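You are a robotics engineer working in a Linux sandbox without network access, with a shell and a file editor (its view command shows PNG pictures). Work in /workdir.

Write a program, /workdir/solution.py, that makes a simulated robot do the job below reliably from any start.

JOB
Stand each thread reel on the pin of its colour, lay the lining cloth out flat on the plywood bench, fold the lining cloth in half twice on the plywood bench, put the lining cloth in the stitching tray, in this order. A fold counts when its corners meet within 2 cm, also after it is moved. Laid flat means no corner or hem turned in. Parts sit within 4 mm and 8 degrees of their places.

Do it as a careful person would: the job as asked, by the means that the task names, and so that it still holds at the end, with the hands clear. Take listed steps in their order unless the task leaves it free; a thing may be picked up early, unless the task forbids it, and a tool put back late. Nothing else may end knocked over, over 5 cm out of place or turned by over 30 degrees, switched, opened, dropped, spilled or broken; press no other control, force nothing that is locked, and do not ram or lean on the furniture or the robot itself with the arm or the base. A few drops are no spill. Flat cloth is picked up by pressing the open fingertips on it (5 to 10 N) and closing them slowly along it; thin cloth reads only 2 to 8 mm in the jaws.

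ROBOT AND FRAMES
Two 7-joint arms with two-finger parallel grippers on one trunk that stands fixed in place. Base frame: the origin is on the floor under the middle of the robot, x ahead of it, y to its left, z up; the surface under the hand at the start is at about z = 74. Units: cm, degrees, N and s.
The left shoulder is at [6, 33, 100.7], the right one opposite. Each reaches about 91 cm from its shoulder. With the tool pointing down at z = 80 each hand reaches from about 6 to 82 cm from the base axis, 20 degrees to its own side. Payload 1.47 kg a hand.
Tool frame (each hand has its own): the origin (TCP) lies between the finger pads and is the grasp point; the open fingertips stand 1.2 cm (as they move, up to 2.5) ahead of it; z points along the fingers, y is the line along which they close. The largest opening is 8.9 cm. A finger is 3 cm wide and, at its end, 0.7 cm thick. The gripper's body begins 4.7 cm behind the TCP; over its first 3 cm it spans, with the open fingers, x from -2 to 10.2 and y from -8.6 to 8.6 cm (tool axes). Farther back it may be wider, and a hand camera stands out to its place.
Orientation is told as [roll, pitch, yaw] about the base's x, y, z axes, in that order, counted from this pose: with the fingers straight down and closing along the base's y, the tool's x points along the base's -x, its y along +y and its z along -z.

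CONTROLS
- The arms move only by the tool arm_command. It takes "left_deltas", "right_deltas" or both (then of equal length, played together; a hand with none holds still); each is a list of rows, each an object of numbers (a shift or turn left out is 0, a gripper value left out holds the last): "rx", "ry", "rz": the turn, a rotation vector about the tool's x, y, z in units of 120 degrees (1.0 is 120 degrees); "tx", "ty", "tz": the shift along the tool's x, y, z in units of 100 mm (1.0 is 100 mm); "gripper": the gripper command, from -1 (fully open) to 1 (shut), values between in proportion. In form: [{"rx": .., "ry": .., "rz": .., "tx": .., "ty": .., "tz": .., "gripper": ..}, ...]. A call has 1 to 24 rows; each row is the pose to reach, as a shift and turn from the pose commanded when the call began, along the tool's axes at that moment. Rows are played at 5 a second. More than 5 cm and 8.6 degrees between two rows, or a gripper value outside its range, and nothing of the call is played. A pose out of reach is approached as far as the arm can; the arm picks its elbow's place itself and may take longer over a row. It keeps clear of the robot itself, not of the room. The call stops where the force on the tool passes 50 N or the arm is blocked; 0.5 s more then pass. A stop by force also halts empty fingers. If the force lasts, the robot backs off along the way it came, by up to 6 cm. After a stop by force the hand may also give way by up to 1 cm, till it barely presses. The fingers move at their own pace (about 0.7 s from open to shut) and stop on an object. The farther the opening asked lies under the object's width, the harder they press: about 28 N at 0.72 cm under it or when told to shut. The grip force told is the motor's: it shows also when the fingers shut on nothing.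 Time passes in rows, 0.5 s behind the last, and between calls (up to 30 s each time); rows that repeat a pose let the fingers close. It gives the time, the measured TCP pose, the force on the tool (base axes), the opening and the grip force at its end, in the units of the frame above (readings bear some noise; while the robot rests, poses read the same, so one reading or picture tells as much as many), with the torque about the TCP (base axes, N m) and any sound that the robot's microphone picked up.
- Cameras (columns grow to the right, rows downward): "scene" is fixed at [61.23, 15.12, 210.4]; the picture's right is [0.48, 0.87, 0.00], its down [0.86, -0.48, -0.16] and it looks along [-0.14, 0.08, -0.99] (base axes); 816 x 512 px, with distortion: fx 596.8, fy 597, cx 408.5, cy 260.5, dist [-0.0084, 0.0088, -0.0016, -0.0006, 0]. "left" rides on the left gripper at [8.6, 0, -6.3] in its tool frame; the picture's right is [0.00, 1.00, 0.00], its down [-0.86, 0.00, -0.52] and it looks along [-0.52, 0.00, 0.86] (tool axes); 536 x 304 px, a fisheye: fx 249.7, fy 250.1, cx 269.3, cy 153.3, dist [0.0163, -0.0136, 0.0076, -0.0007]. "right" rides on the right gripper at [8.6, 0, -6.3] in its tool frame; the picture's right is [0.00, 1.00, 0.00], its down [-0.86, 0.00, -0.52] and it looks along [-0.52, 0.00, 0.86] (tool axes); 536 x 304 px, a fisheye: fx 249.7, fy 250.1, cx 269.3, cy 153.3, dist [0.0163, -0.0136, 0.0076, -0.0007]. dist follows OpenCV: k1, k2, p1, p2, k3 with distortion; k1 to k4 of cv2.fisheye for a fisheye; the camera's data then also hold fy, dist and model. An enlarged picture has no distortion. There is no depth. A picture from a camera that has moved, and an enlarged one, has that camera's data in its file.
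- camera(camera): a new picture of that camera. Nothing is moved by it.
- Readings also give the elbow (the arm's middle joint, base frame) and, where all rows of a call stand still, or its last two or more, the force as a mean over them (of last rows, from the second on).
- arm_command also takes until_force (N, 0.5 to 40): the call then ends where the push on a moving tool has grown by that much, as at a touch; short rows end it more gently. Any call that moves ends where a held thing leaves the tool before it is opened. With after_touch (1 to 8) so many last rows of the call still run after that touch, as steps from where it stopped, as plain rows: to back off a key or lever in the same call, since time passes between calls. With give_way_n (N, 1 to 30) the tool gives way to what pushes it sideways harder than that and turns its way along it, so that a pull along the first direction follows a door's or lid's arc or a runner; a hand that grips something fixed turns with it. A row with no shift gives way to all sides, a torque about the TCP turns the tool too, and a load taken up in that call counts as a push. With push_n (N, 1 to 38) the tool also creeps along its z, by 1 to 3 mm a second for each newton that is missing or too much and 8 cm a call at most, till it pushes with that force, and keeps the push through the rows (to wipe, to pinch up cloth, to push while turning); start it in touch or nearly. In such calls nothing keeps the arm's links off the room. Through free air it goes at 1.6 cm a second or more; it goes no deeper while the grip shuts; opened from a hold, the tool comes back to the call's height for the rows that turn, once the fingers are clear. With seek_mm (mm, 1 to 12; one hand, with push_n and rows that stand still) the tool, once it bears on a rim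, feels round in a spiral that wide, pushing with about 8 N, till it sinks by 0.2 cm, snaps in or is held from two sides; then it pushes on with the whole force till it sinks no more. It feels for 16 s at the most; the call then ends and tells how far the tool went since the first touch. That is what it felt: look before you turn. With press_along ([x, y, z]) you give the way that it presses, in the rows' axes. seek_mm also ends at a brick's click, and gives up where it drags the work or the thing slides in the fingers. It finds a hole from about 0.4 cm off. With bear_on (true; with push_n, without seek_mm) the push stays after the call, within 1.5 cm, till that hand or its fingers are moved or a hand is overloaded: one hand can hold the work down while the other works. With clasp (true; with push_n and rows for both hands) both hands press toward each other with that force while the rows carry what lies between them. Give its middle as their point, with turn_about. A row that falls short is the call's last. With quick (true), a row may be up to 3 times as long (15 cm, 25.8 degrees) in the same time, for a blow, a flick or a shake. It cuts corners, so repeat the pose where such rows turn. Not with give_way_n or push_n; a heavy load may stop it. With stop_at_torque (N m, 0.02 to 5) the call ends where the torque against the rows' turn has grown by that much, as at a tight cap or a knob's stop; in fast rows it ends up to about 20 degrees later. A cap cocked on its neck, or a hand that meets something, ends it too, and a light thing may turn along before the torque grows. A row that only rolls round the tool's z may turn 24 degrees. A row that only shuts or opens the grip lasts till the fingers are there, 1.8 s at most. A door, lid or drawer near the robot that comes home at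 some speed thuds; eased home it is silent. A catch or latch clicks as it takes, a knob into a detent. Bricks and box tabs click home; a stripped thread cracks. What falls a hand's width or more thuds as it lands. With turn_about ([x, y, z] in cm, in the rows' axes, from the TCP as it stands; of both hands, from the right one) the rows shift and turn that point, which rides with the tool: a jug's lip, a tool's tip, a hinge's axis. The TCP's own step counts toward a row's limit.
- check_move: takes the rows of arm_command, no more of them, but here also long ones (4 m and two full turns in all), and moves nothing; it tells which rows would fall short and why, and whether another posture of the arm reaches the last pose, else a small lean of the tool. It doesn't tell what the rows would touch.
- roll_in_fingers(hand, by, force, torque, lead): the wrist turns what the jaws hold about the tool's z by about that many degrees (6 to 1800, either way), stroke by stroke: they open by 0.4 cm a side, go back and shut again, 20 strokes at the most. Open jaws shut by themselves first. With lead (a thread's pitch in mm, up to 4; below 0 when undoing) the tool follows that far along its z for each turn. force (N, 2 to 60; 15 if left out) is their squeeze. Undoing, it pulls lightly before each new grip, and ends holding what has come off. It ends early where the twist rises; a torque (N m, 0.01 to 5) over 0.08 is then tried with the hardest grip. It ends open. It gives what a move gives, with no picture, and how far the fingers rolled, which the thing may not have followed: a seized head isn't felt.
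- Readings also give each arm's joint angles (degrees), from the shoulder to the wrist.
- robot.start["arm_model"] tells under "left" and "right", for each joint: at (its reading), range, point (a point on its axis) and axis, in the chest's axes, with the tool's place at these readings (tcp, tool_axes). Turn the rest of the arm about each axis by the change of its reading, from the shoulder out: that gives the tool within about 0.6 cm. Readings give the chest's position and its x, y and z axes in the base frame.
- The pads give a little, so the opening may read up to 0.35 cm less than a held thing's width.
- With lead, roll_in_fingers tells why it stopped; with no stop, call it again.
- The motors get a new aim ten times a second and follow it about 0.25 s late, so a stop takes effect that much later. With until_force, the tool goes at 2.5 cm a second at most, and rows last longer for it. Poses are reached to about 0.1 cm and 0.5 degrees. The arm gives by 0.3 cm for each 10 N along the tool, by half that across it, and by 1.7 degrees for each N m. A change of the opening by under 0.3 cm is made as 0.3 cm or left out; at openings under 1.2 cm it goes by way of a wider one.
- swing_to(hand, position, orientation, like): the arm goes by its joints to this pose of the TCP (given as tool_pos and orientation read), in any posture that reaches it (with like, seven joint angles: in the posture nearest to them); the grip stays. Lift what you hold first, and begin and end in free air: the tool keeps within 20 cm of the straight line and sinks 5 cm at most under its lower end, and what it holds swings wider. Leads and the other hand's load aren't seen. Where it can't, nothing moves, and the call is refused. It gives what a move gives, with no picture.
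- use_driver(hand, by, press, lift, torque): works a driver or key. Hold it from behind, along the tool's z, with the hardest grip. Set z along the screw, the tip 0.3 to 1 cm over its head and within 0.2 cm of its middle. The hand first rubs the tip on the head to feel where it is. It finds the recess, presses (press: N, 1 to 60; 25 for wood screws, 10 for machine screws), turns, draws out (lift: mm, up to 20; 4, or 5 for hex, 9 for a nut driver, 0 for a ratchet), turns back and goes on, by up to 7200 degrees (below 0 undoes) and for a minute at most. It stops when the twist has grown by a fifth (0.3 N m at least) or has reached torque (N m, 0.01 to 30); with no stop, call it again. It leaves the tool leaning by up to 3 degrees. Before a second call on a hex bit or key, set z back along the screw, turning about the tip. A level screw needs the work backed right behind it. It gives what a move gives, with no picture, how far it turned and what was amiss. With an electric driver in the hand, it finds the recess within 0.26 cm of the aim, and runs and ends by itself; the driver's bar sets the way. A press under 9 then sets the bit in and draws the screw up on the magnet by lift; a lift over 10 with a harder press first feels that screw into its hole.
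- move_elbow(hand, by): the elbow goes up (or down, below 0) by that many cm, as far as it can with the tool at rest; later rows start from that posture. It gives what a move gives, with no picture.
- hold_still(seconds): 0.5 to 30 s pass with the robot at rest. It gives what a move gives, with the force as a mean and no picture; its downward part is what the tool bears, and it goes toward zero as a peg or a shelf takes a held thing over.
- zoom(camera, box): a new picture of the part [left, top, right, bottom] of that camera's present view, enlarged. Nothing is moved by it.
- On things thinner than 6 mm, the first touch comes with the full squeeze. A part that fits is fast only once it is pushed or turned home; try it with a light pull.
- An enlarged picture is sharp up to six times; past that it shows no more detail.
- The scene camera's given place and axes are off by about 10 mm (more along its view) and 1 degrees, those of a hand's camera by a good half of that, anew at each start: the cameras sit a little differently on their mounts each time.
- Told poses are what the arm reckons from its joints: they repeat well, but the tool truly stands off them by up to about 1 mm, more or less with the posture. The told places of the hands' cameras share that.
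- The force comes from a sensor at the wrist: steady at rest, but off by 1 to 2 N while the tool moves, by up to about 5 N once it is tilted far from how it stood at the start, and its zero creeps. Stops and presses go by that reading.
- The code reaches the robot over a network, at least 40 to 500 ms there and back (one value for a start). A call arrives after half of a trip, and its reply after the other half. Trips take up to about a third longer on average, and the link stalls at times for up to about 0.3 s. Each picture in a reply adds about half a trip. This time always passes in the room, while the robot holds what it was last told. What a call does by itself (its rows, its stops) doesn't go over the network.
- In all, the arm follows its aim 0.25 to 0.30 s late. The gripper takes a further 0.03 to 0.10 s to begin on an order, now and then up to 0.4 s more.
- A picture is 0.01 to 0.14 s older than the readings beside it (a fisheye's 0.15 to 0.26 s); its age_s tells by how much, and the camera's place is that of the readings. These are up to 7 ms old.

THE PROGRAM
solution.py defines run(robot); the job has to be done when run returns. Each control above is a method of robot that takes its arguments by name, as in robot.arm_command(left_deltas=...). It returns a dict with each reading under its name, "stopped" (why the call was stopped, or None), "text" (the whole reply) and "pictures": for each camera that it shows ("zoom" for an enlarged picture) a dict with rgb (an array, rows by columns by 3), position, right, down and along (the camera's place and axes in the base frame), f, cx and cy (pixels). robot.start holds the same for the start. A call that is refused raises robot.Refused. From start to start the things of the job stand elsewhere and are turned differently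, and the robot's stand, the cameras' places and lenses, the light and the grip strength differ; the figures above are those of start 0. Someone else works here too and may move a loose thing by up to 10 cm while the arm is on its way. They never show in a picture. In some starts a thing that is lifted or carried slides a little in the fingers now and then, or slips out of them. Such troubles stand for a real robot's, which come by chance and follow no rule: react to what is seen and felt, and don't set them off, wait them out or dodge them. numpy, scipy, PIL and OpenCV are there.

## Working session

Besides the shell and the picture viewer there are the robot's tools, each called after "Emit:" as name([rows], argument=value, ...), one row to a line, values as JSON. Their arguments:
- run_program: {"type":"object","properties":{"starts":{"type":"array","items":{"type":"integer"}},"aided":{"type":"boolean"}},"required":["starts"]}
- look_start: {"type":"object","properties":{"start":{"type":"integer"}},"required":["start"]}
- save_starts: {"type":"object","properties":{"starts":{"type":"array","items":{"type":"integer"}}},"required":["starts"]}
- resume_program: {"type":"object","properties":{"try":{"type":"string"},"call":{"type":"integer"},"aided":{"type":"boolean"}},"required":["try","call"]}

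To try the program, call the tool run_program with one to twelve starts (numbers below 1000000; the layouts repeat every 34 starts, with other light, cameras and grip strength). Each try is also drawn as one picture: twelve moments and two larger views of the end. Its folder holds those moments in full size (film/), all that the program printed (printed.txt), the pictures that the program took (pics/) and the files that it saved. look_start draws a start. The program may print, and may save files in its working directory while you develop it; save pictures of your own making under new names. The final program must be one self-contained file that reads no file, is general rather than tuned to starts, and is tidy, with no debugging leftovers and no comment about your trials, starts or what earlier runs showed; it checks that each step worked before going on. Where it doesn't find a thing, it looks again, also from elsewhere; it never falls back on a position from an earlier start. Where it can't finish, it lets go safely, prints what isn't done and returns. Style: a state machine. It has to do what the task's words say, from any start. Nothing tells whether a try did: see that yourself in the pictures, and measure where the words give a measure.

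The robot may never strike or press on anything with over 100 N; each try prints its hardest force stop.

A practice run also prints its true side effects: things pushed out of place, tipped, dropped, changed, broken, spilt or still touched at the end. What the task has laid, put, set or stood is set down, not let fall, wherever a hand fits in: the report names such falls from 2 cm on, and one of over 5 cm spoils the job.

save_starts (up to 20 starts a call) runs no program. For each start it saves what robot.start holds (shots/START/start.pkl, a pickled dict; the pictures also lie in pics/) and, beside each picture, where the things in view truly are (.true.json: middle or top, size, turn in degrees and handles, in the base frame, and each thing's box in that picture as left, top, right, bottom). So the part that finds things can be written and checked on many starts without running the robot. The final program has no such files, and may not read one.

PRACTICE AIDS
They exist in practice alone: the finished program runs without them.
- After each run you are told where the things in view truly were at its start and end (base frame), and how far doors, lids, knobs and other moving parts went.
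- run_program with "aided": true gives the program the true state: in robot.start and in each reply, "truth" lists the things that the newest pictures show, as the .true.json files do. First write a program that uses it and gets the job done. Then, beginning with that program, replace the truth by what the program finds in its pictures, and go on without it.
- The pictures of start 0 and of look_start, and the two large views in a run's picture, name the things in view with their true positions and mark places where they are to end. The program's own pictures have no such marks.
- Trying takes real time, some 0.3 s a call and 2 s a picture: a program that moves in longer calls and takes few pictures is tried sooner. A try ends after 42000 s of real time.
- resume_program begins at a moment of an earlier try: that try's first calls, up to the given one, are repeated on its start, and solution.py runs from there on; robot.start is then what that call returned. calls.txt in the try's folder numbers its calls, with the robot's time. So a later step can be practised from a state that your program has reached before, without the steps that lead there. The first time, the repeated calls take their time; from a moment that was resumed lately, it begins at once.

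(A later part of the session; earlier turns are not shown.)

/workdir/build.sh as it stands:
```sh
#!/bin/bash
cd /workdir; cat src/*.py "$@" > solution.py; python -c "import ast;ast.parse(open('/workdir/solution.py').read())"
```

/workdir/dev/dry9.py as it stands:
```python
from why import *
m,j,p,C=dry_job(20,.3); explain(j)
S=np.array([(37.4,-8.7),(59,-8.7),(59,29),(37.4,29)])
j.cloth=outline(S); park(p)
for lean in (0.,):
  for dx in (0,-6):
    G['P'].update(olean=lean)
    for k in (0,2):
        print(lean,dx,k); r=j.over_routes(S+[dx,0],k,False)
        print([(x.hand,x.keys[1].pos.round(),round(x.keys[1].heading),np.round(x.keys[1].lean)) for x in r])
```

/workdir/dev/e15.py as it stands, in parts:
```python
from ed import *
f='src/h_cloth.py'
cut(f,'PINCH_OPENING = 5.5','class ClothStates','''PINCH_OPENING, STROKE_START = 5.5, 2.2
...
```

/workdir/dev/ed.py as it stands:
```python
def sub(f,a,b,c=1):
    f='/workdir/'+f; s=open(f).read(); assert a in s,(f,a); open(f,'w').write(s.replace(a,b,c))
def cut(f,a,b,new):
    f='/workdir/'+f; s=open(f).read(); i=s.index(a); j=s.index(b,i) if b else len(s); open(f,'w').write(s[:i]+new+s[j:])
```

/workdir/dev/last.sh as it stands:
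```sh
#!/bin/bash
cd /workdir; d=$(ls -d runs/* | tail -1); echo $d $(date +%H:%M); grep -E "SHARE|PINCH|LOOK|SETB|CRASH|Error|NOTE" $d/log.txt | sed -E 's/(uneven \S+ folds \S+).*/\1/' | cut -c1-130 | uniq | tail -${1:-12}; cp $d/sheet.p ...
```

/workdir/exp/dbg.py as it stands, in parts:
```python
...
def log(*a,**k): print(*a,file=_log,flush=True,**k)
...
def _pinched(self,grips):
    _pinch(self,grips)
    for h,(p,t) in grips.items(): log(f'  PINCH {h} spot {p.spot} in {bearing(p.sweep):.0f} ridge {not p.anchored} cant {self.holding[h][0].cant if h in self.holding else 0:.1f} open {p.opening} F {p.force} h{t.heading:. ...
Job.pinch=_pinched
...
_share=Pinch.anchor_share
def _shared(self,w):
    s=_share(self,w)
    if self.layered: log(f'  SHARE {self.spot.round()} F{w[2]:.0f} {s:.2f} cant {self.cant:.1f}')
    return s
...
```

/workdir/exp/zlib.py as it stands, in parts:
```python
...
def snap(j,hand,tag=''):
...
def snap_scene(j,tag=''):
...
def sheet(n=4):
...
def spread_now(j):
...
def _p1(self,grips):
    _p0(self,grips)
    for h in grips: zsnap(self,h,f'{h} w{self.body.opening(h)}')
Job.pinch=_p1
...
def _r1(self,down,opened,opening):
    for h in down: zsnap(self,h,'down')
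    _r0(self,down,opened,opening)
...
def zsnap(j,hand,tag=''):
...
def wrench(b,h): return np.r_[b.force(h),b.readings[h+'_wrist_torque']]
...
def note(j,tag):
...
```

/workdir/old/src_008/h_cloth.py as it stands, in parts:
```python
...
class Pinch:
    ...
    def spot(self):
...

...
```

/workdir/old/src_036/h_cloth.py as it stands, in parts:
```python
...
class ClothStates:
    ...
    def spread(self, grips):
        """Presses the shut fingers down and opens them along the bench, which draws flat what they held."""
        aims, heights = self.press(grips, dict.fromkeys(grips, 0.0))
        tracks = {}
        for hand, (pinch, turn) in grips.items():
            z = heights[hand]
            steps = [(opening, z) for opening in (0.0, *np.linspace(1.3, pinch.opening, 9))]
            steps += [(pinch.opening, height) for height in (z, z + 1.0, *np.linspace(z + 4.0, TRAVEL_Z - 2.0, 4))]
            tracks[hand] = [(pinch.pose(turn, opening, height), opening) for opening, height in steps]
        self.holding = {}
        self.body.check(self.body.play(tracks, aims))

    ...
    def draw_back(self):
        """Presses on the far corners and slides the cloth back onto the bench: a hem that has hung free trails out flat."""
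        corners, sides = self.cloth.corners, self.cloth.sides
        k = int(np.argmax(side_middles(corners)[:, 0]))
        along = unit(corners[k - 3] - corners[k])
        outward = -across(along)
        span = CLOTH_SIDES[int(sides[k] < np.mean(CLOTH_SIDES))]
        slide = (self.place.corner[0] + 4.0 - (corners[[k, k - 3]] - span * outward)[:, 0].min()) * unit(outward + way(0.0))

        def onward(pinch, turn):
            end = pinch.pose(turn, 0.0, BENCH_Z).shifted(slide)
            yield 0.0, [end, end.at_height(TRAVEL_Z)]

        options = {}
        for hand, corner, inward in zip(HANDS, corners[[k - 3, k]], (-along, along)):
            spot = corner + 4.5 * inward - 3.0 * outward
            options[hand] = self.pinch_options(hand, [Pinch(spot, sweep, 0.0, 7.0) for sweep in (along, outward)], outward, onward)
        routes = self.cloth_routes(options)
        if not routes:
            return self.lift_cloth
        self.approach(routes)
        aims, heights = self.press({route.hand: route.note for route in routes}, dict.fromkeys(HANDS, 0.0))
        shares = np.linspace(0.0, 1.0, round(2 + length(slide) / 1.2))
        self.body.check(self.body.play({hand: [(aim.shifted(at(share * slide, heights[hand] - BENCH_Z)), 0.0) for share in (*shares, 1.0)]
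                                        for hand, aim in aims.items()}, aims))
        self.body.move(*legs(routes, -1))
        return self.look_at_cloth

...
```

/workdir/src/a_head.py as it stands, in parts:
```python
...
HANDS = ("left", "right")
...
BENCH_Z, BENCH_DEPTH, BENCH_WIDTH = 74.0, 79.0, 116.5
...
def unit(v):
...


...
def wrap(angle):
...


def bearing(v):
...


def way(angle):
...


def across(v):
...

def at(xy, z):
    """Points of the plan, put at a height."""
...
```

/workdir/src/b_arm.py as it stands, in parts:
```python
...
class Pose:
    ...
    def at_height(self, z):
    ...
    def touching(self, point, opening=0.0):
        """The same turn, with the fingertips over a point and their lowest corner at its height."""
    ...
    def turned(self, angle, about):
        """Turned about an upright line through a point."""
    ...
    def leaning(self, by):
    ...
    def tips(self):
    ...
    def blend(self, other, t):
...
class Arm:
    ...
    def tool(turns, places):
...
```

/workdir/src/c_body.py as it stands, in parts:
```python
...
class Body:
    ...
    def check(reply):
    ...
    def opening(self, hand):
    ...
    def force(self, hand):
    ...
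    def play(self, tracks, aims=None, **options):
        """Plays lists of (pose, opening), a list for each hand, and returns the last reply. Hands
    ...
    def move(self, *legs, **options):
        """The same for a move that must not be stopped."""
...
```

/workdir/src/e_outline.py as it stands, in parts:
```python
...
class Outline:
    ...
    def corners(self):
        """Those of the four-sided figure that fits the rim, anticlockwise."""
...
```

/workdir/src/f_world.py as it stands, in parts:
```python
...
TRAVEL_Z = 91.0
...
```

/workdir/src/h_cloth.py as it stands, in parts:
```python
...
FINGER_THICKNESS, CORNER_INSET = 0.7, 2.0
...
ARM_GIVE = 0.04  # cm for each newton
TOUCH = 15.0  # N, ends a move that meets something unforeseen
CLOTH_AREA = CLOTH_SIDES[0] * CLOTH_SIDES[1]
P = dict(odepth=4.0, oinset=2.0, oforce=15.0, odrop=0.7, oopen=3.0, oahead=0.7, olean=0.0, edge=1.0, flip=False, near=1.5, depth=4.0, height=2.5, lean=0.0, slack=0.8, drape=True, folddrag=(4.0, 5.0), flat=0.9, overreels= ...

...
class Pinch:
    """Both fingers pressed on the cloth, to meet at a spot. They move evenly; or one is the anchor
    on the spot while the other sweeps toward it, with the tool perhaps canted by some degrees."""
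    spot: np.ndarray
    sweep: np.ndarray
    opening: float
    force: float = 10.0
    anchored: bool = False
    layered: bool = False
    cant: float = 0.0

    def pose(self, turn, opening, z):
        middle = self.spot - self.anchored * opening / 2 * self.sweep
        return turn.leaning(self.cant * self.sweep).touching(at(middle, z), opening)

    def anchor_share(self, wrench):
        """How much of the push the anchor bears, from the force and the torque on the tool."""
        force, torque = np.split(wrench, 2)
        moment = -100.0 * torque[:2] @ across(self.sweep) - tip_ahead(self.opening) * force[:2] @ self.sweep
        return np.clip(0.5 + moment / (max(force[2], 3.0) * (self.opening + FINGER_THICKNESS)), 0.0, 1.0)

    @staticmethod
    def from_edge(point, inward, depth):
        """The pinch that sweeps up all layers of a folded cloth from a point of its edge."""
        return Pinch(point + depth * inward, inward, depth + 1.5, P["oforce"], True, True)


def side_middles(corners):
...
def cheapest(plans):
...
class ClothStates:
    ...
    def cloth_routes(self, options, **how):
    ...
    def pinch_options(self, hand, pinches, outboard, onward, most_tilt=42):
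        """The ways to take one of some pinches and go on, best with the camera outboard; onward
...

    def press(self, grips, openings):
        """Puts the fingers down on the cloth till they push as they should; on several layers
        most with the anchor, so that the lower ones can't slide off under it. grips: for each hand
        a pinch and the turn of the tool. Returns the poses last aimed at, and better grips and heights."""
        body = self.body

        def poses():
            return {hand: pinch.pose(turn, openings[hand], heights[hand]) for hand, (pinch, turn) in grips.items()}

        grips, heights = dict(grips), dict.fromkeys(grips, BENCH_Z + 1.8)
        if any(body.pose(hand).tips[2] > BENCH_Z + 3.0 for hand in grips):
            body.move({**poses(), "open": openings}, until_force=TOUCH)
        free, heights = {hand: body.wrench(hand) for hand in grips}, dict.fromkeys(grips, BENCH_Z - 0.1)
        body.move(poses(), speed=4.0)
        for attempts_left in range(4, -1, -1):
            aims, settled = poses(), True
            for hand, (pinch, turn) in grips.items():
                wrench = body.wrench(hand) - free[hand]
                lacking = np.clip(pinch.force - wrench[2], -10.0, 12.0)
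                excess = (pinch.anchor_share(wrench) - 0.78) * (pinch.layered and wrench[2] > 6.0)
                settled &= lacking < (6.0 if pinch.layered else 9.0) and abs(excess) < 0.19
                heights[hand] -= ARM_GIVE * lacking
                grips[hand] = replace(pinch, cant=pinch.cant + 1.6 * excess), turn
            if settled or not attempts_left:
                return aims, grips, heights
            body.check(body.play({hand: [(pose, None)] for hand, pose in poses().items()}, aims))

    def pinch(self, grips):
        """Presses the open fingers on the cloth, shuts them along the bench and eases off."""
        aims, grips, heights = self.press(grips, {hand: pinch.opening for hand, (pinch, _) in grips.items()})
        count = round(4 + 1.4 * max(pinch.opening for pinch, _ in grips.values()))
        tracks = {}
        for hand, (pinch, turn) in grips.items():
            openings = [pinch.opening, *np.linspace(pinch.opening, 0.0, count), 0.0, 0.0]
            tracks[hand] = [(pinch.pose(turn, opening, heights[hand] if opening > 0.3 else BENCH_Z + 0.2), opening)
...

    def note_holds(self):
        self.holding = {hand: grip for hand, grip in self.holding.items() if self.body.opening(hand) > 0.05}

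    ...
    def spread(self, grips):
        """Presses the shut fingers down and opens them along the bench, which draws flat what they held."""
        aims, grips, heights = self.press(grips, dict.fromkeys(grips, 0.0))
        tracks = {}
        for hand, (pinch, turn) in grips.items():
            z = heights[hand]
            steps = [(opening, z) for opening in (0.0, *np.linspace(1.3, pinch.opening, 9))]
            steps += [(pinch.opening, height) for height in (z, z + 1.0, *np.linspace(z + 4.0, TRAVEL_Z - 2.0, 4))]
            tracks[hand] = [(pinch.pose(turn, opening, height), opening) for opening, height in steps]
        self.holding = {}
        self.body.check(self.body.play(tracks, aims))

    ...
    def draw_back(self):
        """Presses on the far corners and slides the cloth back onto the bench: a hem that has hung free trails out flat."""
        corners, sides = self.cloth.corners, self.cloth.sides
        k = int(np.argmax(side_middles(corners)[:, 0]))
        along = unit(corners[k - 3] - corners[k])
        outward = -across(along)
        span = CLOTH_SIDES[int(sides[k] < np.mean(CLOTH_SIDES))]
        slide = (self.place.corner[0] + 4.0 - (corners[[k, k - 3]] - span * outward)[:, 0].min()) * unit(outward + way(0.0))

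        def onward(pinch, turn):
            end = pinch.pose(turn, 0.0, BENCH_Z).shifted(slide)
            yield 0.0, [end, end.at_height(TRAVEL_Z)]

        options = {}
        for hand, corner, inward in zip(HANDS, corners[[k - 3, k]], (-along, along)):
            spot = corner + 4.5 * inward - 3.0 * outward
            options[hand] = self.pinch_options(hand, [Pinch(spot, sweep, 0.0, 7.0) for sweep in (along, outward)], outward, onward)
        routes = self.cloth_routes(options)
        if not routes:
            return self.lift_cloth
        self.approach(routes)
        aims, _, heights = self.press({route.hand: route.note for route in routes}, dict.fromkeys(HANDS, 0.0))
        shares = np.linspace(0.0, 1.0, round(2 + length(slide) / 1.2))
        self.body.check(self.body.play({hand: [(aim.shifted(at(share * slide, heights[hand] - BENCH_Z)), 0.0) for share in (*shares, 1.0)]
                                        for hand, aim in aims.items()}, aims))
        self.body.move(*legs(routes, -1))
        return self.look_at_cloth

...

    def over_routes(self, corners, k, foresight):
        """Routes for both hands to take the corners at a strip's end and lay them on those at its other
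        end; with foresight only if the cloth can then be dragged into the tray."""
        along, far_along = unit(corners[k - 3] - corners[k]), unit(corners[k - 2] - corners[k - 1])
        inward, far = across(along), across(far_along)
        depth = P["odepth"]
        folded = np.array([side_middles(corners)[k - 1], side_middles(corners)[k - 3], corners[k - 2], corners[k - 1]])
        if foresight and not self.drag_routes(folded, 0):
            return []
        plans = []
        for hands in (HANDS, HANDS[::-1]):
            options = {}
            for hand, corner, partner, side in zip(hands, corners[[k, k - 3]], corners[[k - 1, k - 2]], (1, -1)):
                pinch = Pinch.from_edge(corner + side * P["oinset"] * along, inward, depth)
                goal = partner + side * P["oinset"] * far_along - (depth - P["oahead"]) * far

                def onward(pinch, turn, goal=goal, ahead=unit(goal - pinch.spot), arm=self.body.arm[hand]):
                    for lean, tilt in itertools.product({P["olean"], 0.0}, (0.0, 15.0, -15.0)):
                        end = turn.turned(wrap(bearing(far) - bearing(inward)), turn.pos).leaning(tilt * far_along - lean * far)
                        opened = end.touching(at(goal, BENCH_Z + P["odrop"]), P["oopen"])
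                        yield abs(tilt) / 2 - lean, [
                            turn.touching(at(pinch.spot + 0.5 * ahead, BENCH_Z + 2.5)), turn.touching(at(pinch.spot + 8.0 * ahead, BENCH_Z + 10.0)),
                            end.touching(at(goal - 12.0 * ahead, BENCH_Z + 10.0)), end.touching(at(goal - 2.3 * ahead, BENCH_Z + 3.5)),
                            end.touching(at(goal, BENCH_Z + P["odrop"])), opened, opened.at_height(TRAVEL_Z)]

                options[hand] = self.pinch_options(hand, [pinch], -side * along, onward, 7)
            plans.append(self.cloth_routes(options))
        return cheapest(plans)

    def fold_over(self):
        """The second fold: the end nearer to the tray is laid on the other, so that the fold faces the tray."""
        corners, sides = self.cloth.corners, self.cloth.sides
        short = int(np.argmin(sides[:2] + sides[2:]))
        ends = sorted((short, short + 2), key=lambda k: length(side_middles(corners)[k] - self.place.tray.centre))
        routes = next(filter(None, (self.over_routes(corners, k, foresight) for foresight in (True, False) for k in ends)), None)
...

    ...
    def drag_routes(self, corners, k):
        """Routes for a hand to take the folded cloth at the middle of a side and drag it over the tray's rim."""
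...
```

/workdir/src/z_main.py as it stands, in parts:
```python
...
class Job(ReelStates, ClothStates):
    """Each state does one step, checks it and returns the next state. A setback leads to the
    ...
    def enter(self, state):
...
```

```bash
cd /workdir; cat > /tmp/e.py <<'EOF'
from ed import *
f='src/h_cloth.py'
cut(f,'    def over_routes(self','    def fold_over(self','''    def over_routes(self, corners, k, foresight):
        """Routes for a hand to take the middle of a strip's end and lay it on the other end; with
        foresight only if the cloth can then be dragged into the tray."""
        inward, far = across(unit(corners[k - 3] - corners[k])), across(unit(corners[k - 2] - corners[k - 1]))
        share = P["opos"] if corners[k, 0] < corners[k - 3, 0] else 1 - P["opos"]
        pinch = Pinch.from_edge(corners[k] + share * (corners[k - 3] - corners[k]), inward, P["odepth"])
        goal = corners[k - 1] + share * (corners[k - 2] - corners[k - 1]) - (P["odepth"] - P["oahead"]) * far
        ahead = unit(goal - pinch.spot)

        def onward(_, turn):
            for lean in {P["olean"], 0.0}:
                end = turn.turned(wrap(bearing(far) - bearing(inward)), turn.pos).leaning(-lean * far)
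                opened = end.touching(at(goal + P["opush"] * far, BENCH_Z + P["odrop"]), P["oopen"])
                yield -lean, [turn.touching(at(pinch.spot + 0.5 * ahead, BENCH_Z + 2.5)), turn.touching(at(pinch.spot + 8.0 * ahead, BENCH_Z + P["ohigh"])),
                              end.touching(at(goal - 12.0 * ahead, BENCH_Z + P["ohigh"])), end.touching(at(goal - 2.3 * ahead, BENCH_Z + 3.5)),
                              end.touching(at(goal, BENCH_Z + P["odrop"])), opened, opened.at_height(TRAVEL_Z)]

        folded = np.array([side_middles(corners)[k - 1], side_middles(corners)[k - 3], corners[k - 2], corners[k - 1]])
        if foresight and not self.drag_routes(folded, 0):
            return []
        return cheapest(self.cloth_routes({hand: self.pinch_options(hand, [pinch], way(0.0), onward, 7)}) for hand in HANDS)

''')
sub(f,'odrop=0.7,','opos=0.5, opush=0.0, ohigh=10.0, ocant=0.0, odrop=0.7,')
sub(f,'odepth=4.0','odepth=4.4')
cut(f,'    def press(self','    def note_holds','''    def press(self, grips, openings):
        """Puts the fingers down on the cloth. grips: for each hand a pinch and the turn of the
        tool. Returns the poses last aimed at, and the height to which each hand has to go for its force."""
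        body = self.body

        def poses(heights):
            return {hand: pinch.pose(turn, openings[hand], heights[hand]) for hand, (pinch, turn) in grips.items()}

        if any(body.pose(hand).tips[2] > BENCH_Z + 3.0 for hand in grips):
            body.move({**poses(dict.fromkeys(grips, BENCH_Z + 1.8)), "open": openings}, until_force=TOUCH)
        free, heights = {hand: body.wrench(hand) for hand in grips}, dict.fromkeys(grips, BENCH_Z - 0.1)
        body.move(poses(heights), speed=4.0)
        for again in (True, False):
            aims, pushes = poses(heights), {hand: body.force(hand)[2] - free[hand][2] for hand in grips}
            [pinch.anchor_share(body.wrench(hand) - free[hand]) for hand, (pinch, _) in grips.items()]
            heights = {hand: heights[hand] - ARM_GIVE * max(pinch.force - pushes[hand], -10.0) for hand, (pinch, _) in grips.items()}
            if not again or all(pushes[hand] > pinch.force / 2 for hand, (pinch, _) in grips.items()):
                return aims, heights
            body.check(body.play({hand: [(pose, None)] for hand, pose in poses(heights).items()}, aims))

    def pinch(self, grips):
        """Presses the open fingers on the cloth, shuts them along the bench and eases off."""
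        aims, heights = self.press(grips, {hand: pinch.opening for hand, (pinch, _) in grips.items()})
        count = round(4 + 1.4 * max(pinch.opening for pinch, _ in grips.values()))
        tracks = {}
        for hand, (pinch, turn) in grips.items():
            openings = [*np.linspace(pinch.opening, 0.0, count), 0.0, 0.0]
            poses = [pinch.pose(turn, opening, heights[hand] if opening > 0.3 else BENCH_Z + 0.2) for opening in openings]
            tracks[hand] = list(zip([*poses, poses[-1]], [pinch.opening, *openings]) if P["lead"] else zip([poses[0], *poses], [pinch.opening, *openings]))
        self.holding = {**self.holding, **grips}
        self.body.check(self.body.play(tracks, aims))
        self.note_holds()

''')
sub(f,'ocant=0.0,','ocant=0.0, lead=True,')
sub(f,'P["oforce"], True, True)','P["oforce"], True, True, P["ocant"])')
sub(f,'aims, grips, heights = self.press(grips, dict.fromkeys(grips, 0.0))','aims, heights = self.press(grips, dict.fromkeys(grips, 0.0))')
sub(f,'aims, _, heights = self.press({route.hand','aims, heights = self.press({route.hand')
sub('exp/zlib.py',"for h in grips: zsnap(self,h,f'{h} w{self.body.opening(h)}')","for h in grips: snap(self,h,f'{h} w{self.body.opening(h)}')\n    note(self,'pinched')")
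sub('exp/zlib.py',"for h in down: zsnap(self,h,'down')","for h in down: snap(self,h,'down')\n    note(self,'down')")
EOF
cd dev; PYTHONPATH=. python /tmp/e.py; cd ..; cat > exp/z2.py <<'EOF'
def experiment(name,j):
    P.update(Q); j.folds=1; j.enter(j.look_at_cloth)
    j.enter(j.fold_over); n=j.enter(j.look_at_cloth); note(j,'F2'); snap_scene(j,spread_now(j))
    if n==j.drag_to_tray and float(spread_now(j))<3:
        P.update(QD); j.enter(n); j.enter(j.look_at_cloth); note(j,'D'); snap_scene(j,spread_now(j))
    sheet(3)
EOF
cat > dev/z.sh <<'EOF'
#!/bin/bash
cd /workdir; echo "Q=dict($1); QD=dict($2)" > exp/q.py; ./build.sh exp/dbg.py exp/res.py exp/zlib.py exp/q.py exp/${3:-z2}.py
EOF
chmod +x dev/z.sh; dev/z.sh "" ""
```

```text
(no output)
```

Emit:
resume_program(try="035_start54", call=214, aided=true)

```text
start 54: the program ran to its end; ended at 516 s after 22 calls; force stops 0; side effects: none; picture: runs/043_start54/film.png
truly, at the start (base frame, cm): stitching tray middle [53.5, -31.5, 76.7], turned -107.0 degrees; thread reel middle [48.2, 25.4, 76.8], turned 66.0 degrees; thread reel middle [65.4, 40.9, 76.8], turned 28.0 degrees; thread reel middle [46.1, 39.0, 77.7], turned -103.0 degrees; thread reel middle [52.1, 37.6, 77.7], turned -103.0 degrees; thread reel middle [55.7, 26.3, 76.8], turned 60.0 degrees; lining cloth middle [50.4, 6.6, 76.1], its own corners [[56.4, 12.8, 74.1], [61.0, 2.3, 74.1], [47.2, -4.9, 74.1], [38.3, 17.3, 74.1]], 28% lying open; plywood bench top [64.5, 0.7, 74.0], turned -90.0 degrees; stitching tray top [50.1, -30.4, 74.5], turned -107.0 degrees; reel board middle [46.1, 39.0, 74.4], turned -103.0 degrees
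truly, at the end (base frame, cm): stitching tray middle [53.5, -31.5, 76.7], turned -107.0 degrees; thread reel middle [55.7, 44.8, 76.8], turned 81.0 degrees; thread reel middle [65.4, 40.9, 76.8], turned 28.0 degrees; thread reel middle [46.1, 39.0, 77.7], turned -103.0 degrees; thread reel middle [52.1, 37.6, 77.7], turned -103.0 degrees; thread reel middle [51.9, 49.4, 76.8], turned 87.0 degrees; lining cloth middle [47.8, 18.9, 74.4], its own corners [[37.5, 28.6, 74.1], [49.3, 13.0, 75.2], [37.7, 28.7, 75.3], [37.4, 28.1, 74.1]], 27% lying open; plywood bench top [64.5, 0.7, 74.0], turned -90.0 degrees; stitching tray top [50.1, -30.4, 74.5], turned -107.0 degrees; reel board middle [46.1, 39.0, 74.4], turned -103.0 degrees
```

```bash
/workdir/dev/last.sh 16
```

```text
runs/043_start54 03:17
  LOOK #2 area 825 sides [37.82 21.77 37.41 21.72] uneven 0.3 folds 1
  SHARE [48. -4.] F3 0.96 cant 0.0
  SHARE [48. -4.] F10 0.99 cant 0.0
  PINCH left spot [48.13 -4.25] in 90 ridge False cant 0.0 open 5.9 F 15.0 h0 lean [0. 0.] -> w 0.29
NOTE pinched S 37.5 37.5,28.6,74.1 39.3,-8.7,74.1 39.8,-8.8,74.1 37.4,28.1,74.1
NOTE down S 19.5 37.5,28.6,74.1 49.3,13.1,75.2 39.6,20.0,74.8 37.4,28.1,74.1
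  LOOK #17 area 414 sides [21.83 18.02 21.83 19.48] uneven 0.3 folds 2
NOTE F2 S 19.6 37.5,28.6,74.1 49.3,13.0,75.2 37.7,28.7,75.3 37.4,28.1,74.1
```

View /workdir/tmp/a.png

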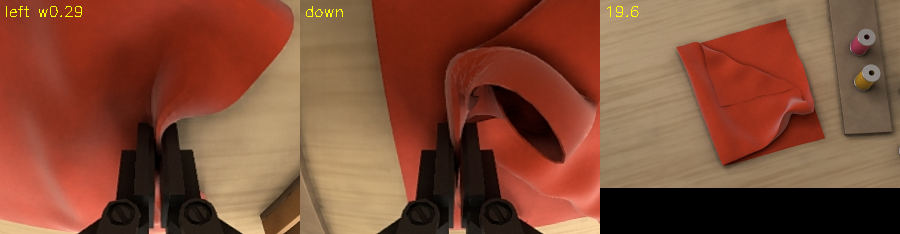

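```bash
cd /workdir; cat > /tmp/e.py <<'EOF'
from ed import *
f='src/h_cloth.py'
cut(f,'    def over_routes(self','    def fold_over(self','''    def over_routes(self, corners, k, foresight):
        """Routes for both hands to take the corners at a strip's end and lay them on those at its other
        end; with foresight only if the cloth can then be dragged into the tray."""
        along, far_along = unit(corners[k - 3] - corners[k]), unit(corners[k - 2] - corners[k - 1])
        inward, far = across(along), across(far_along)
        depth = P["odepth"]
        folded = np.array([side_middles(corners)[k - 1], side_middles(corners)[k - 3], corners[k - 2], corners[k - 1]])
        if foresight and not self.drag_routes(folded, 0):
            return []
        plans = []
        for hands in (HANDS, HANDS[::-1]):
            options = {}
            for hand, corner, partner, side in zip(hands, corners[[k, k - 3]], corners[[k - 1, k - 2]], (1, -1)):
                loose = side * along[0] > 0
                inset = side * (P["oinset"] if loose else CORNER_INSET)
                pinch = Pinch.from_edge(corner + inset * along, inward, depth)
                goal = partner + inset * far_along - (depth - P["oahead"]) * far

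                def onward(pinch, turn, goal=goal, ahead=unit(goal - pinch.spot)):
                    for lean, tilt in itertools.product({P["olean"], 0.0}, (0.0, 15.0, -15.0)):
                        end = turn.turned(wrap(bearing(far) - bearing(inward)), turn.pos).leaning(tilt * far_along - lean * far)
                        opened = end.touching(at(goal + P["opush"] * far, BENCH_Z + P["odrop"] + P["orise"]), P["oopen"])
                        yield abs(tilt) / 2 - lean, [
                            turn.touching(at(pinch.spot + 0.5 * ahead, BENCH_Z + 2.5)), turn.blend(end, 0.3).touching(at(pinch.spot + 8.0 * ahead, BENCH_Z + 10.0)),
                            end.touching(at(goal - 12.0 * ahead, BENCH_Z + 10.0)), end.touching(at(goal - 2.3 * ahead, BENCH_Z + 3.5)),
                            end.touching(at(goal, BENCH_Z + P["odrop"])), opened, opened.at_height(TRAVEL_Z)]

                options[hand] = self.pinch_options(hand, [pinch], -side * along, onward, 0 if loose else 28)
            plans.append(self.cloth_routes(options))
        return cheapest(plans)

''')
sub(f,'opos=0.5, opush=0.0, ohigh=10.0,','opush=3.5, orise=0.3,')
sub(f,'odepth=4.4, oinset=2.0','odepth=4.0, oinset=2.5')
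sub('exp/zlib.py',"for h in grips: snap(self,h,f'{h} w","for h in grips: zsnap(self,h,f'{h} w")
sub('exp/zlib.py',"for h in down: snap(self,h,'down')","")
EOF
cd dev; PYTHONPATH=. python /tmp/e.py; cd ..; ./build.sh exp/dbg.py; cd dev; python dry9.py | cut -c1-200; cd ..; dev/z.sh "" ""
```

```text
0.0 0 0
    | left ok 4 | right fails leg 7 at [56. 29. 78.] reach 0 range 1 [ 58.  73.  -7.  38. -13.  57.  63.] room 2.0 | 
    | right ok 2 | left ok 40 | apart -0.5 leg 0 | 
[]
0.0 0 2
    | left ok 28 | right fails leg 7 at [40. -9. 77.] reach 1 range 1 [  42.   11.   -7.  140.    3.   29. -146.] room -0.2 | 
    no grip ['right']
[]
0.0 -6 0
    | left ok 3 | right ok 5 | apart -7.9 leg 6 | 
    | right ok 4 | left ok 34 | FOUND
[('right', array([34., -7., 76.]), 180, array([-0.,  0.])), ('left', array([51., -7., 76.]), 0, array([-7.,  0.]))]
0.0 -6 2
    | left ok 24 | right ok 14 | FOUND
    | right ok 8 | left ok 3 | apart -8.9 leg 0 | 
[('right', array([34., 28., 76.]), 180, array([-0., -0.])), ('left', array([52., 28., 77.]), 0, array([-16.,  -0.]))]
```

```bash
cd /workdir; cat >> exp/zlib.py <<'EOF'
_apart=apart
def apart(a,b): return _apart(a,b)+1.0
EOF
dev/z.sh "" ""
```

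```text
(no output)
```

Emit:
resume_program(try="035_start54", call=214, aided=true)

```text
start 54: the program ran to its end; ended at 528 s after 26 calls; force stops 0; side effects: none; picture: runs/044_start54/film.png
truly, at the start (base frame, cm): stitching tray middle [53.5, -31.5, 76.7], turned -107.0 degrees; thread reel middle [48.2, 25.4, 76.8], turned 66.0 degrees; thread reel middle [65.4, 40.9, 76.8], turned 28.0 degrees; thread reel middle [46.1, 39.0, 77.7], turned -103.0 degrees; thread reel middle [52.1, 37.6, 77.7], turned -103.0 degrees; thread reel middle [55.7, 26.3, 76.8], turned 60.0 degrees; lining cloth middle [50.4, 6.6, 76.1], its own corners [[56.4, 12.8, 74.1], [61.0, 2.3, 74.1], [47.2, -4.9, 74.1], [38.3, 17.3, 74.1]], 28% lying open; plywood bench top [64.5, 0.7, 74.0], turned -90.0 degrees; stitching tray top [50.1, -30.4, 74.5], turned -107.0 degrees; reel board middle [46.1, 39.0, 74.4], turned -103.0 degrees
truly, at the end (base frame, cm): stitching tray middle [53.5, -31.5, 76.7], turned -107.0 degrees; thread reel middle [55.7, 44.8, 76.8], turned 81.0 degrees; thread reel middle [65.4, 40.9, 76.8], turned 28.0 degrees; thread reel middle [46.1, 39.0, 77.7], turned -103.0 degrees; thread reel middle [52.1, 37.6, 77.7], turned -103.0 degrees; thread reel middle [51.9, 49.4, 76.8], turned 87.0 degrees; lining cloth middle [48.3, 19.6, 74.4], its own corners [[37.0, 28.2, 74.1], [52.9, 11.5, 76.9], [37.5, 29.1, 76.3], [36.9, 27.8, 74.1]], 26% lying open; plywood bench top [64.5, 0.7, 74.0], turned -90.0 degrees; stitching tray top [50.1, -30.4, 74.5], turned -107.0 degrees; reel board middle [46.1, 39.0, 74.4], turned -103.0 degrees
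```

```bash
/workdir/dev/last.sh 16
```

```text
runs/044_start54 03:22
  LOOK #2 area 825 sides [37.82 21.77 37.41 21.72] uneven 0.3 folds 1
  SHARE [40. -5.] F6 1.00 cant 0.0
  SHARE [57. -5.] F3 1.00 cant 0.0
  SHARE [40. -5.] F10 0.79 cant 0.0
  SHARE [57. -5.] F9 1.00 cant 0.0
  PINCH right spot [39.75 -4.67] in 90 ridge False cant 0.0 open 5.5 F 15.0 h180 lean [-0. -0.] -> w 0.19
  PINCH left spot [57.02 -4.62] in 90 ridge False cant 0.0 open 5.5 F 15.0 h0 lean [-7. -0.] -> w 0.38
NOTE pinched S 36.3 37.0,28.2,74.1 38.8,-8.1,74.2 37.4,-4.7,74.3 36.9,27.8,74.1
NOTE down S 24.7 37.0,28.2,74.1 52.5,9.1,76.7 37.4,25.7,74.6 36.9,27.8,74.1
  LOOK #21 area 406 sides [18.46 22.13 18.41 21.42] uneven 1.0 folds 2
NOTE F2 S 23.4 37.0,28.2,74.1 52.9,11.5,76.9 37.5,29.1,76.3 36.9,27.8,74.1
```

View /workdir/tmp/a.png

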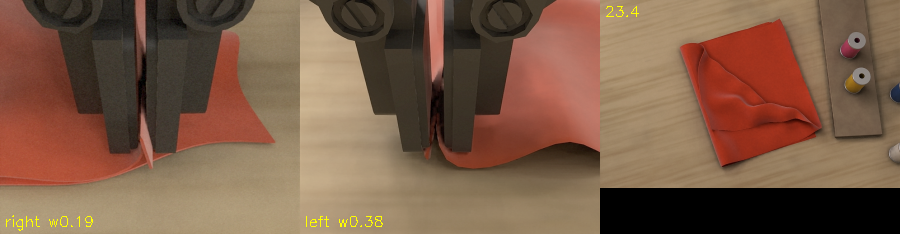

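```bash
cd /workdir; cat > /tmp/e.py <<'EOF'
from ed import *
f='src/h_cloth.py'
sub(f,'''        return turn.leaning(self.cant * self.sweep).touching''','''        cant = math.degrees(self.step / (max(opening, 2.0) + 2 * FINGER_THICKNESS))
        return turn.leaning(cant * self.sweep).touching''')
sub(f,'    cant: float = 0.0','    step: float = 0.0')
sub(f,'P["ocant"])','P["ostep"])'); sub(f,'ocant=0.0, lead=True','ostep=0.08, lead=False')
sub('exp/dbg.py',' cant {self.holding[h][0].cant if h in self.holding else 0:.1f}','')
sub('exp/dbg.py',' cant {self.cant:.1f}','')
EOF
cd dev; PYTHONPATH=. python /tmp/e.py; cd ..; cat > exp/z5.py <<'EOF'
def slow_pinch(self,grips):
    b=self.body; zero={h:b.wrench(h) for h in grips}
    aims, heights = self.press(grips, {hand: pinch.opening for hand, (pinch, _) in grips.items()})
    tr={hand:[(pinch.pose(turn,o,heights[hand] if o>.3 else BENCH_Z+.2),o) for o in [pinch.opening,*np.linspace(pinch.opening,0.,12),0.,0.]] for hand,(pinch,turn) in grips.items()}
    near=min(grips,key=lambda h:grips[h][0].spot[0]); o={h:[] for h in grips}
    for a,c in((0,2),(2,6),(6,8),(8,10),(10,15)):
        b.check(b.play({h:t[a:c] for h,t in tr.items()},aims)); aims={h:t[c-1][0] for h,t in tr.items()}
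        for h in grips:
            W=b.wrench(h)-zero[h]; s=_share(replace(grips[h][0],opening=b.opening(h)),W); o[h].append(f'w{b.opening(h)} a{s*W[2]:.0f} s{(1-s)*W[2]:.0f} f{W[:2]@grips[h][0].sweep:.0f}')
        if a>1: zsnap(self,near,o[near][-1])
    for h in grips: log('NOTE',h,*o[h],sep='|')
    self.holding=dict(grips); note(self,'pinched')
def experiment(name,j):
    P.update(Q); j.folds=1; j.enter(j.look_at_cloth); Job.pinch=slow_pinch
    j.enter(j.fold_over); n=j.enter(j.look_at_cloth); note(j,'F2'); snap_scene(j,spread_now(j)); sheet(5)
EOF
dev/z.sh "oforce=20." "" z5
```

```text
(no output)
```

Emit:
resume_program(try="035_start54", call=214, aided=true)

```text
start 54: the program ran to its end; ended at 526 s after 32 calls; force stops 0; side effects: none; picture: runs/045_start54/film.png
truly, at the start (base frame, cm): stitching tray middle [53.5, -31.5, 76.7], turned -107.0 degrees; thread reel middle [48.2, 25.4, 76.8], turned 66.0 degrees; thread reel middle [65.4, 40.9, 76.8], turned 28.0 degrees; thread reel middle [46.1, 39.0, 77.7], turned -103.0 degrees; thread reel middle [52.1, 37.6, 77.7], turned -103.0 degrees; thread reel middle [55.7, 26.3, 76.8], turned 60.0 degrees; lining cloth middle [50.4, 6.6, 76.1], its own corners [[56.4, 12.8, 74.1], [61.0, 2.3, 74.1], [47.2, -4.9, 74.1], [38.3, 17.3, 74.1]], 28% lying open; plywood bench top [64.5, 0.7, 74.0], turned -90.0 degrees; stitching tray top [50.1, -30.4, 74.5], turned -107.0 degrees; reel board middle [46.1, 39.0, 74.4], turned -103.0 degrees
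truly, at the end (base frame, cm): stitching tray middle [53.5, -31.5, 76.7], turned -107.0 degrees; thread reel middle [55.7, 44.8, 76.8], turned 81.0 degrees; thread reel middle [65.4, 40.9, 76.8], turned 28.0 degrees; thread reel middle [46.1, 39.0, 77.7], turned -103.0 degrees; thread reel middle [52.1, 37.6, 77.7], turned -103.0 degrees; thread reel middle [51.9, 49.4, 76.8], turned 87.0 degrees; lining cloth middle [48.4, 19.0, 74.5], its own corners [[37.1, 28.1, 74.1], [52.0, 7.9, 74.1], [37.8, 28.1, 76.5], [37.0, 27.7, 74.1]], 26% lying open; plywood bench top [64.5, 0.7, 74.0], turned -90.0 degrees; stitching tray top [50.1, -30.4, 74.5], turned -107.0 degrees; reel board middle [46.1, 39.0, 74.4], turned -103.0 degrees
```

```bash
/workdir/dev/last.sh 16
```

```text
runs/045_start54 03:25
  LOOK #2 area 825 sides [37.82 21.77 37.41 21.72] uneven 0.3 folds 1
  SHARE [40. -5.] F4 0.81
  SHARE [57. -5.] F1 0.43
  SHARE [40. -5.] F15 0.40
  SHARE [57. -5.] F11 0.74
NOTE|right|w5.76 a7 s12 f-2|w3.68 a5 s11 f-1|w2.5 a7 s14 f-7|w1.63 a6 s15 f-8|w0.26 a1 s0 f-1
NOTE|left|w5.6 a12 s3 f3|w3.58 a9 s5 f-2|w2.37 a11 s2 f-2|w1.41 a14 s1 f-2|w0.26 a-0 s-0 f-0
NOTE pinched S 36.0 37.1,28.1,74.1 38.7,-7.9,74.2 37.5,-4.8,74.3 37.0,27.7,74.1
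NOTE down S 25.4 37.1,28.1,74.1 52.1,7.6,74.1 37.6,25.7,74.6 37.0,27.7,74.1
  LOOK #27 area 416 sides [22.47 22.42 21.54 17.45] uneven 4.7 folds None
NOTE F2 S 25.1 37.1,28.1,74.1 52.0,7.9,74.1 37.8,28.1,76.5 37.0,27.7,74.1
```

View /workdir/tmp/a.png

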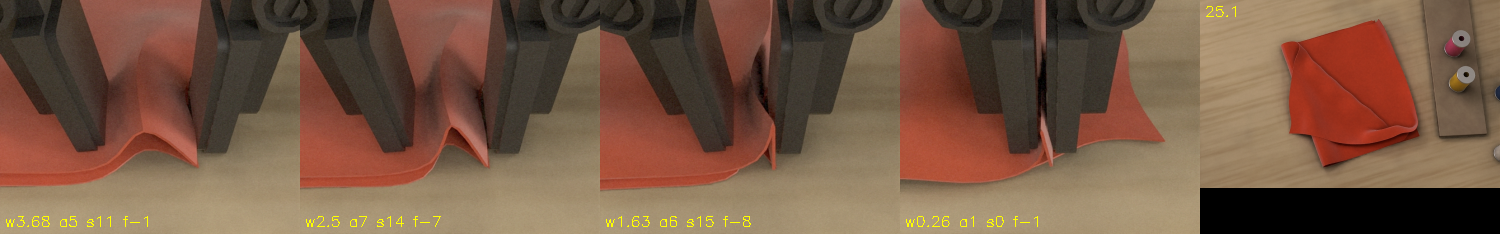

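```bash
cd /workdir; grep -E "^      C" runs/045_start54/log.txt | uniq | cut -c1-100 | head -8;  grep -E "^      C" runs/041_start54/log.txt | uniq | cut -c1-100 | tail -9; python - <<'EOF'
from PIL import Image
import glob,numpy as np
f=sorted(glob.glob('/workdir/runs/045_start54/pics/*zoom*.png')); print(f)
im=[Image.open(x).rotate(180) for x in f[2:5]]; print(im[0].size)
im=[np.clip(255*(np.array(i.convert('RGB').resize((500,390)))/255.)**.6,0,255).astype(np.uint8) for i in im]
Image.fromarray(np.hstack(im)).save('/workdir/tmp/a.png')
EOF
```

```text
      C 37.5,29.1,74.1 37.3,-8.7,74.1 37.4,-8.8,74.1 37.4,28.7,74.1 0.51 74.5
      C 37.5,29.1,74.1 37.3,-8.6,74.1 37.4,-8.8,74.1 37.4,28.7,74.1 0.51 74.5
      C 37.5,29.1,74.1 37.3,-8.7,74.1 37.4,-8.8,74.1 37.4,28.7,74.1 0.51 74.5
      C 37.1,28.2,74.1 38.0,-7.7,74.0 37.9,-7.6,74.3 37.0,27.7,74.1 0.5 75.5
      C 37.1,28.2,74.1 38.1,-7.2,74.0 38.0,-7.1,74.3 37.0,27.7,74.1 0.5 75.7
      C 37.1,28.2,74.1 38.1,-6.3,74.0 38.0,-6.2,74.1 37.0,27.7,74.1 0.48 76.0
      C 37.1,28.1,74.1 38.7,-7.9,74.2 37.5,-4.8,74.3 37.0,27.7,74.1 0.48 76.3
      C 37.1,28.1,74.1 52.0,5.8,74.1 37.5,23.5,77.2 37.0,27.7,74.1 0.27 79.8
      C 36.8,27.8,74.1 38.7,-9.5,74.1 38.2,-8.0,74.1 36.7,27.2,74.1 0.5 76.1
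      C 36.9,27.8,74.1 38.7,-9.5,74.1 38.2,-8.0,74.1 36.7,27.2,74.1 0.5 76.1
      C 37.1,27.1,74.0 39.0,-8.9,74.1 38.8,-8.2,74.1 37.2,26.7,75.1 0.49 76.1
      C 37.6,25.5,74.0 39.0,-8.9,74.1 38.8,-8.2,74.1 37.2,25.4,74.5 0.47 76.2
      C 37.2,23.8,74.0 39.0,-8.9,74.1 38.8,-8.2,74.1 36.9,23.8,74.4 0.46 76.2
      C 37.1,23.8,78.6 39.0,-8.9,74.1 38.8,-8.3,74.1 36.8,23.8,79.0 0.45 80.9
      C 37.1,23.7,74.4 39.0,-8.9,74.1 38.8,-8.3,74.1 36.8,23.7,74.8 0.45 76.7
      C 37.1,25.9,74.1 39.0,-8.9,74.1 38.8,-8.3,74.1 36.9,25.7,74.6 0.47 76.7
      C 37.1,26.1,74.1 39.0,-8.9,74.1 38.8,-8.3,74.1 37.0,26.4,74.3 0.47 76.7
['/workdir/runs/045_start54/pics/257_zoom.png', '/workdir/runs/045_start54/pics/263_zoom.png', '/workdir/runs/045_start54/pics/273_zoom.png', '/workdir/runs/045_start54/pics/275_zoom.png', '/workdir/runs/045_start54/pics/277_zoom.png', '/workdir/runs/045_start54/pics/279_zoom.png', '/workdir/runs/045_start54/pics/289_zoom.png', '/workdir/runs/045_start54/pics/290_zoom.png']
(536, 536)
```

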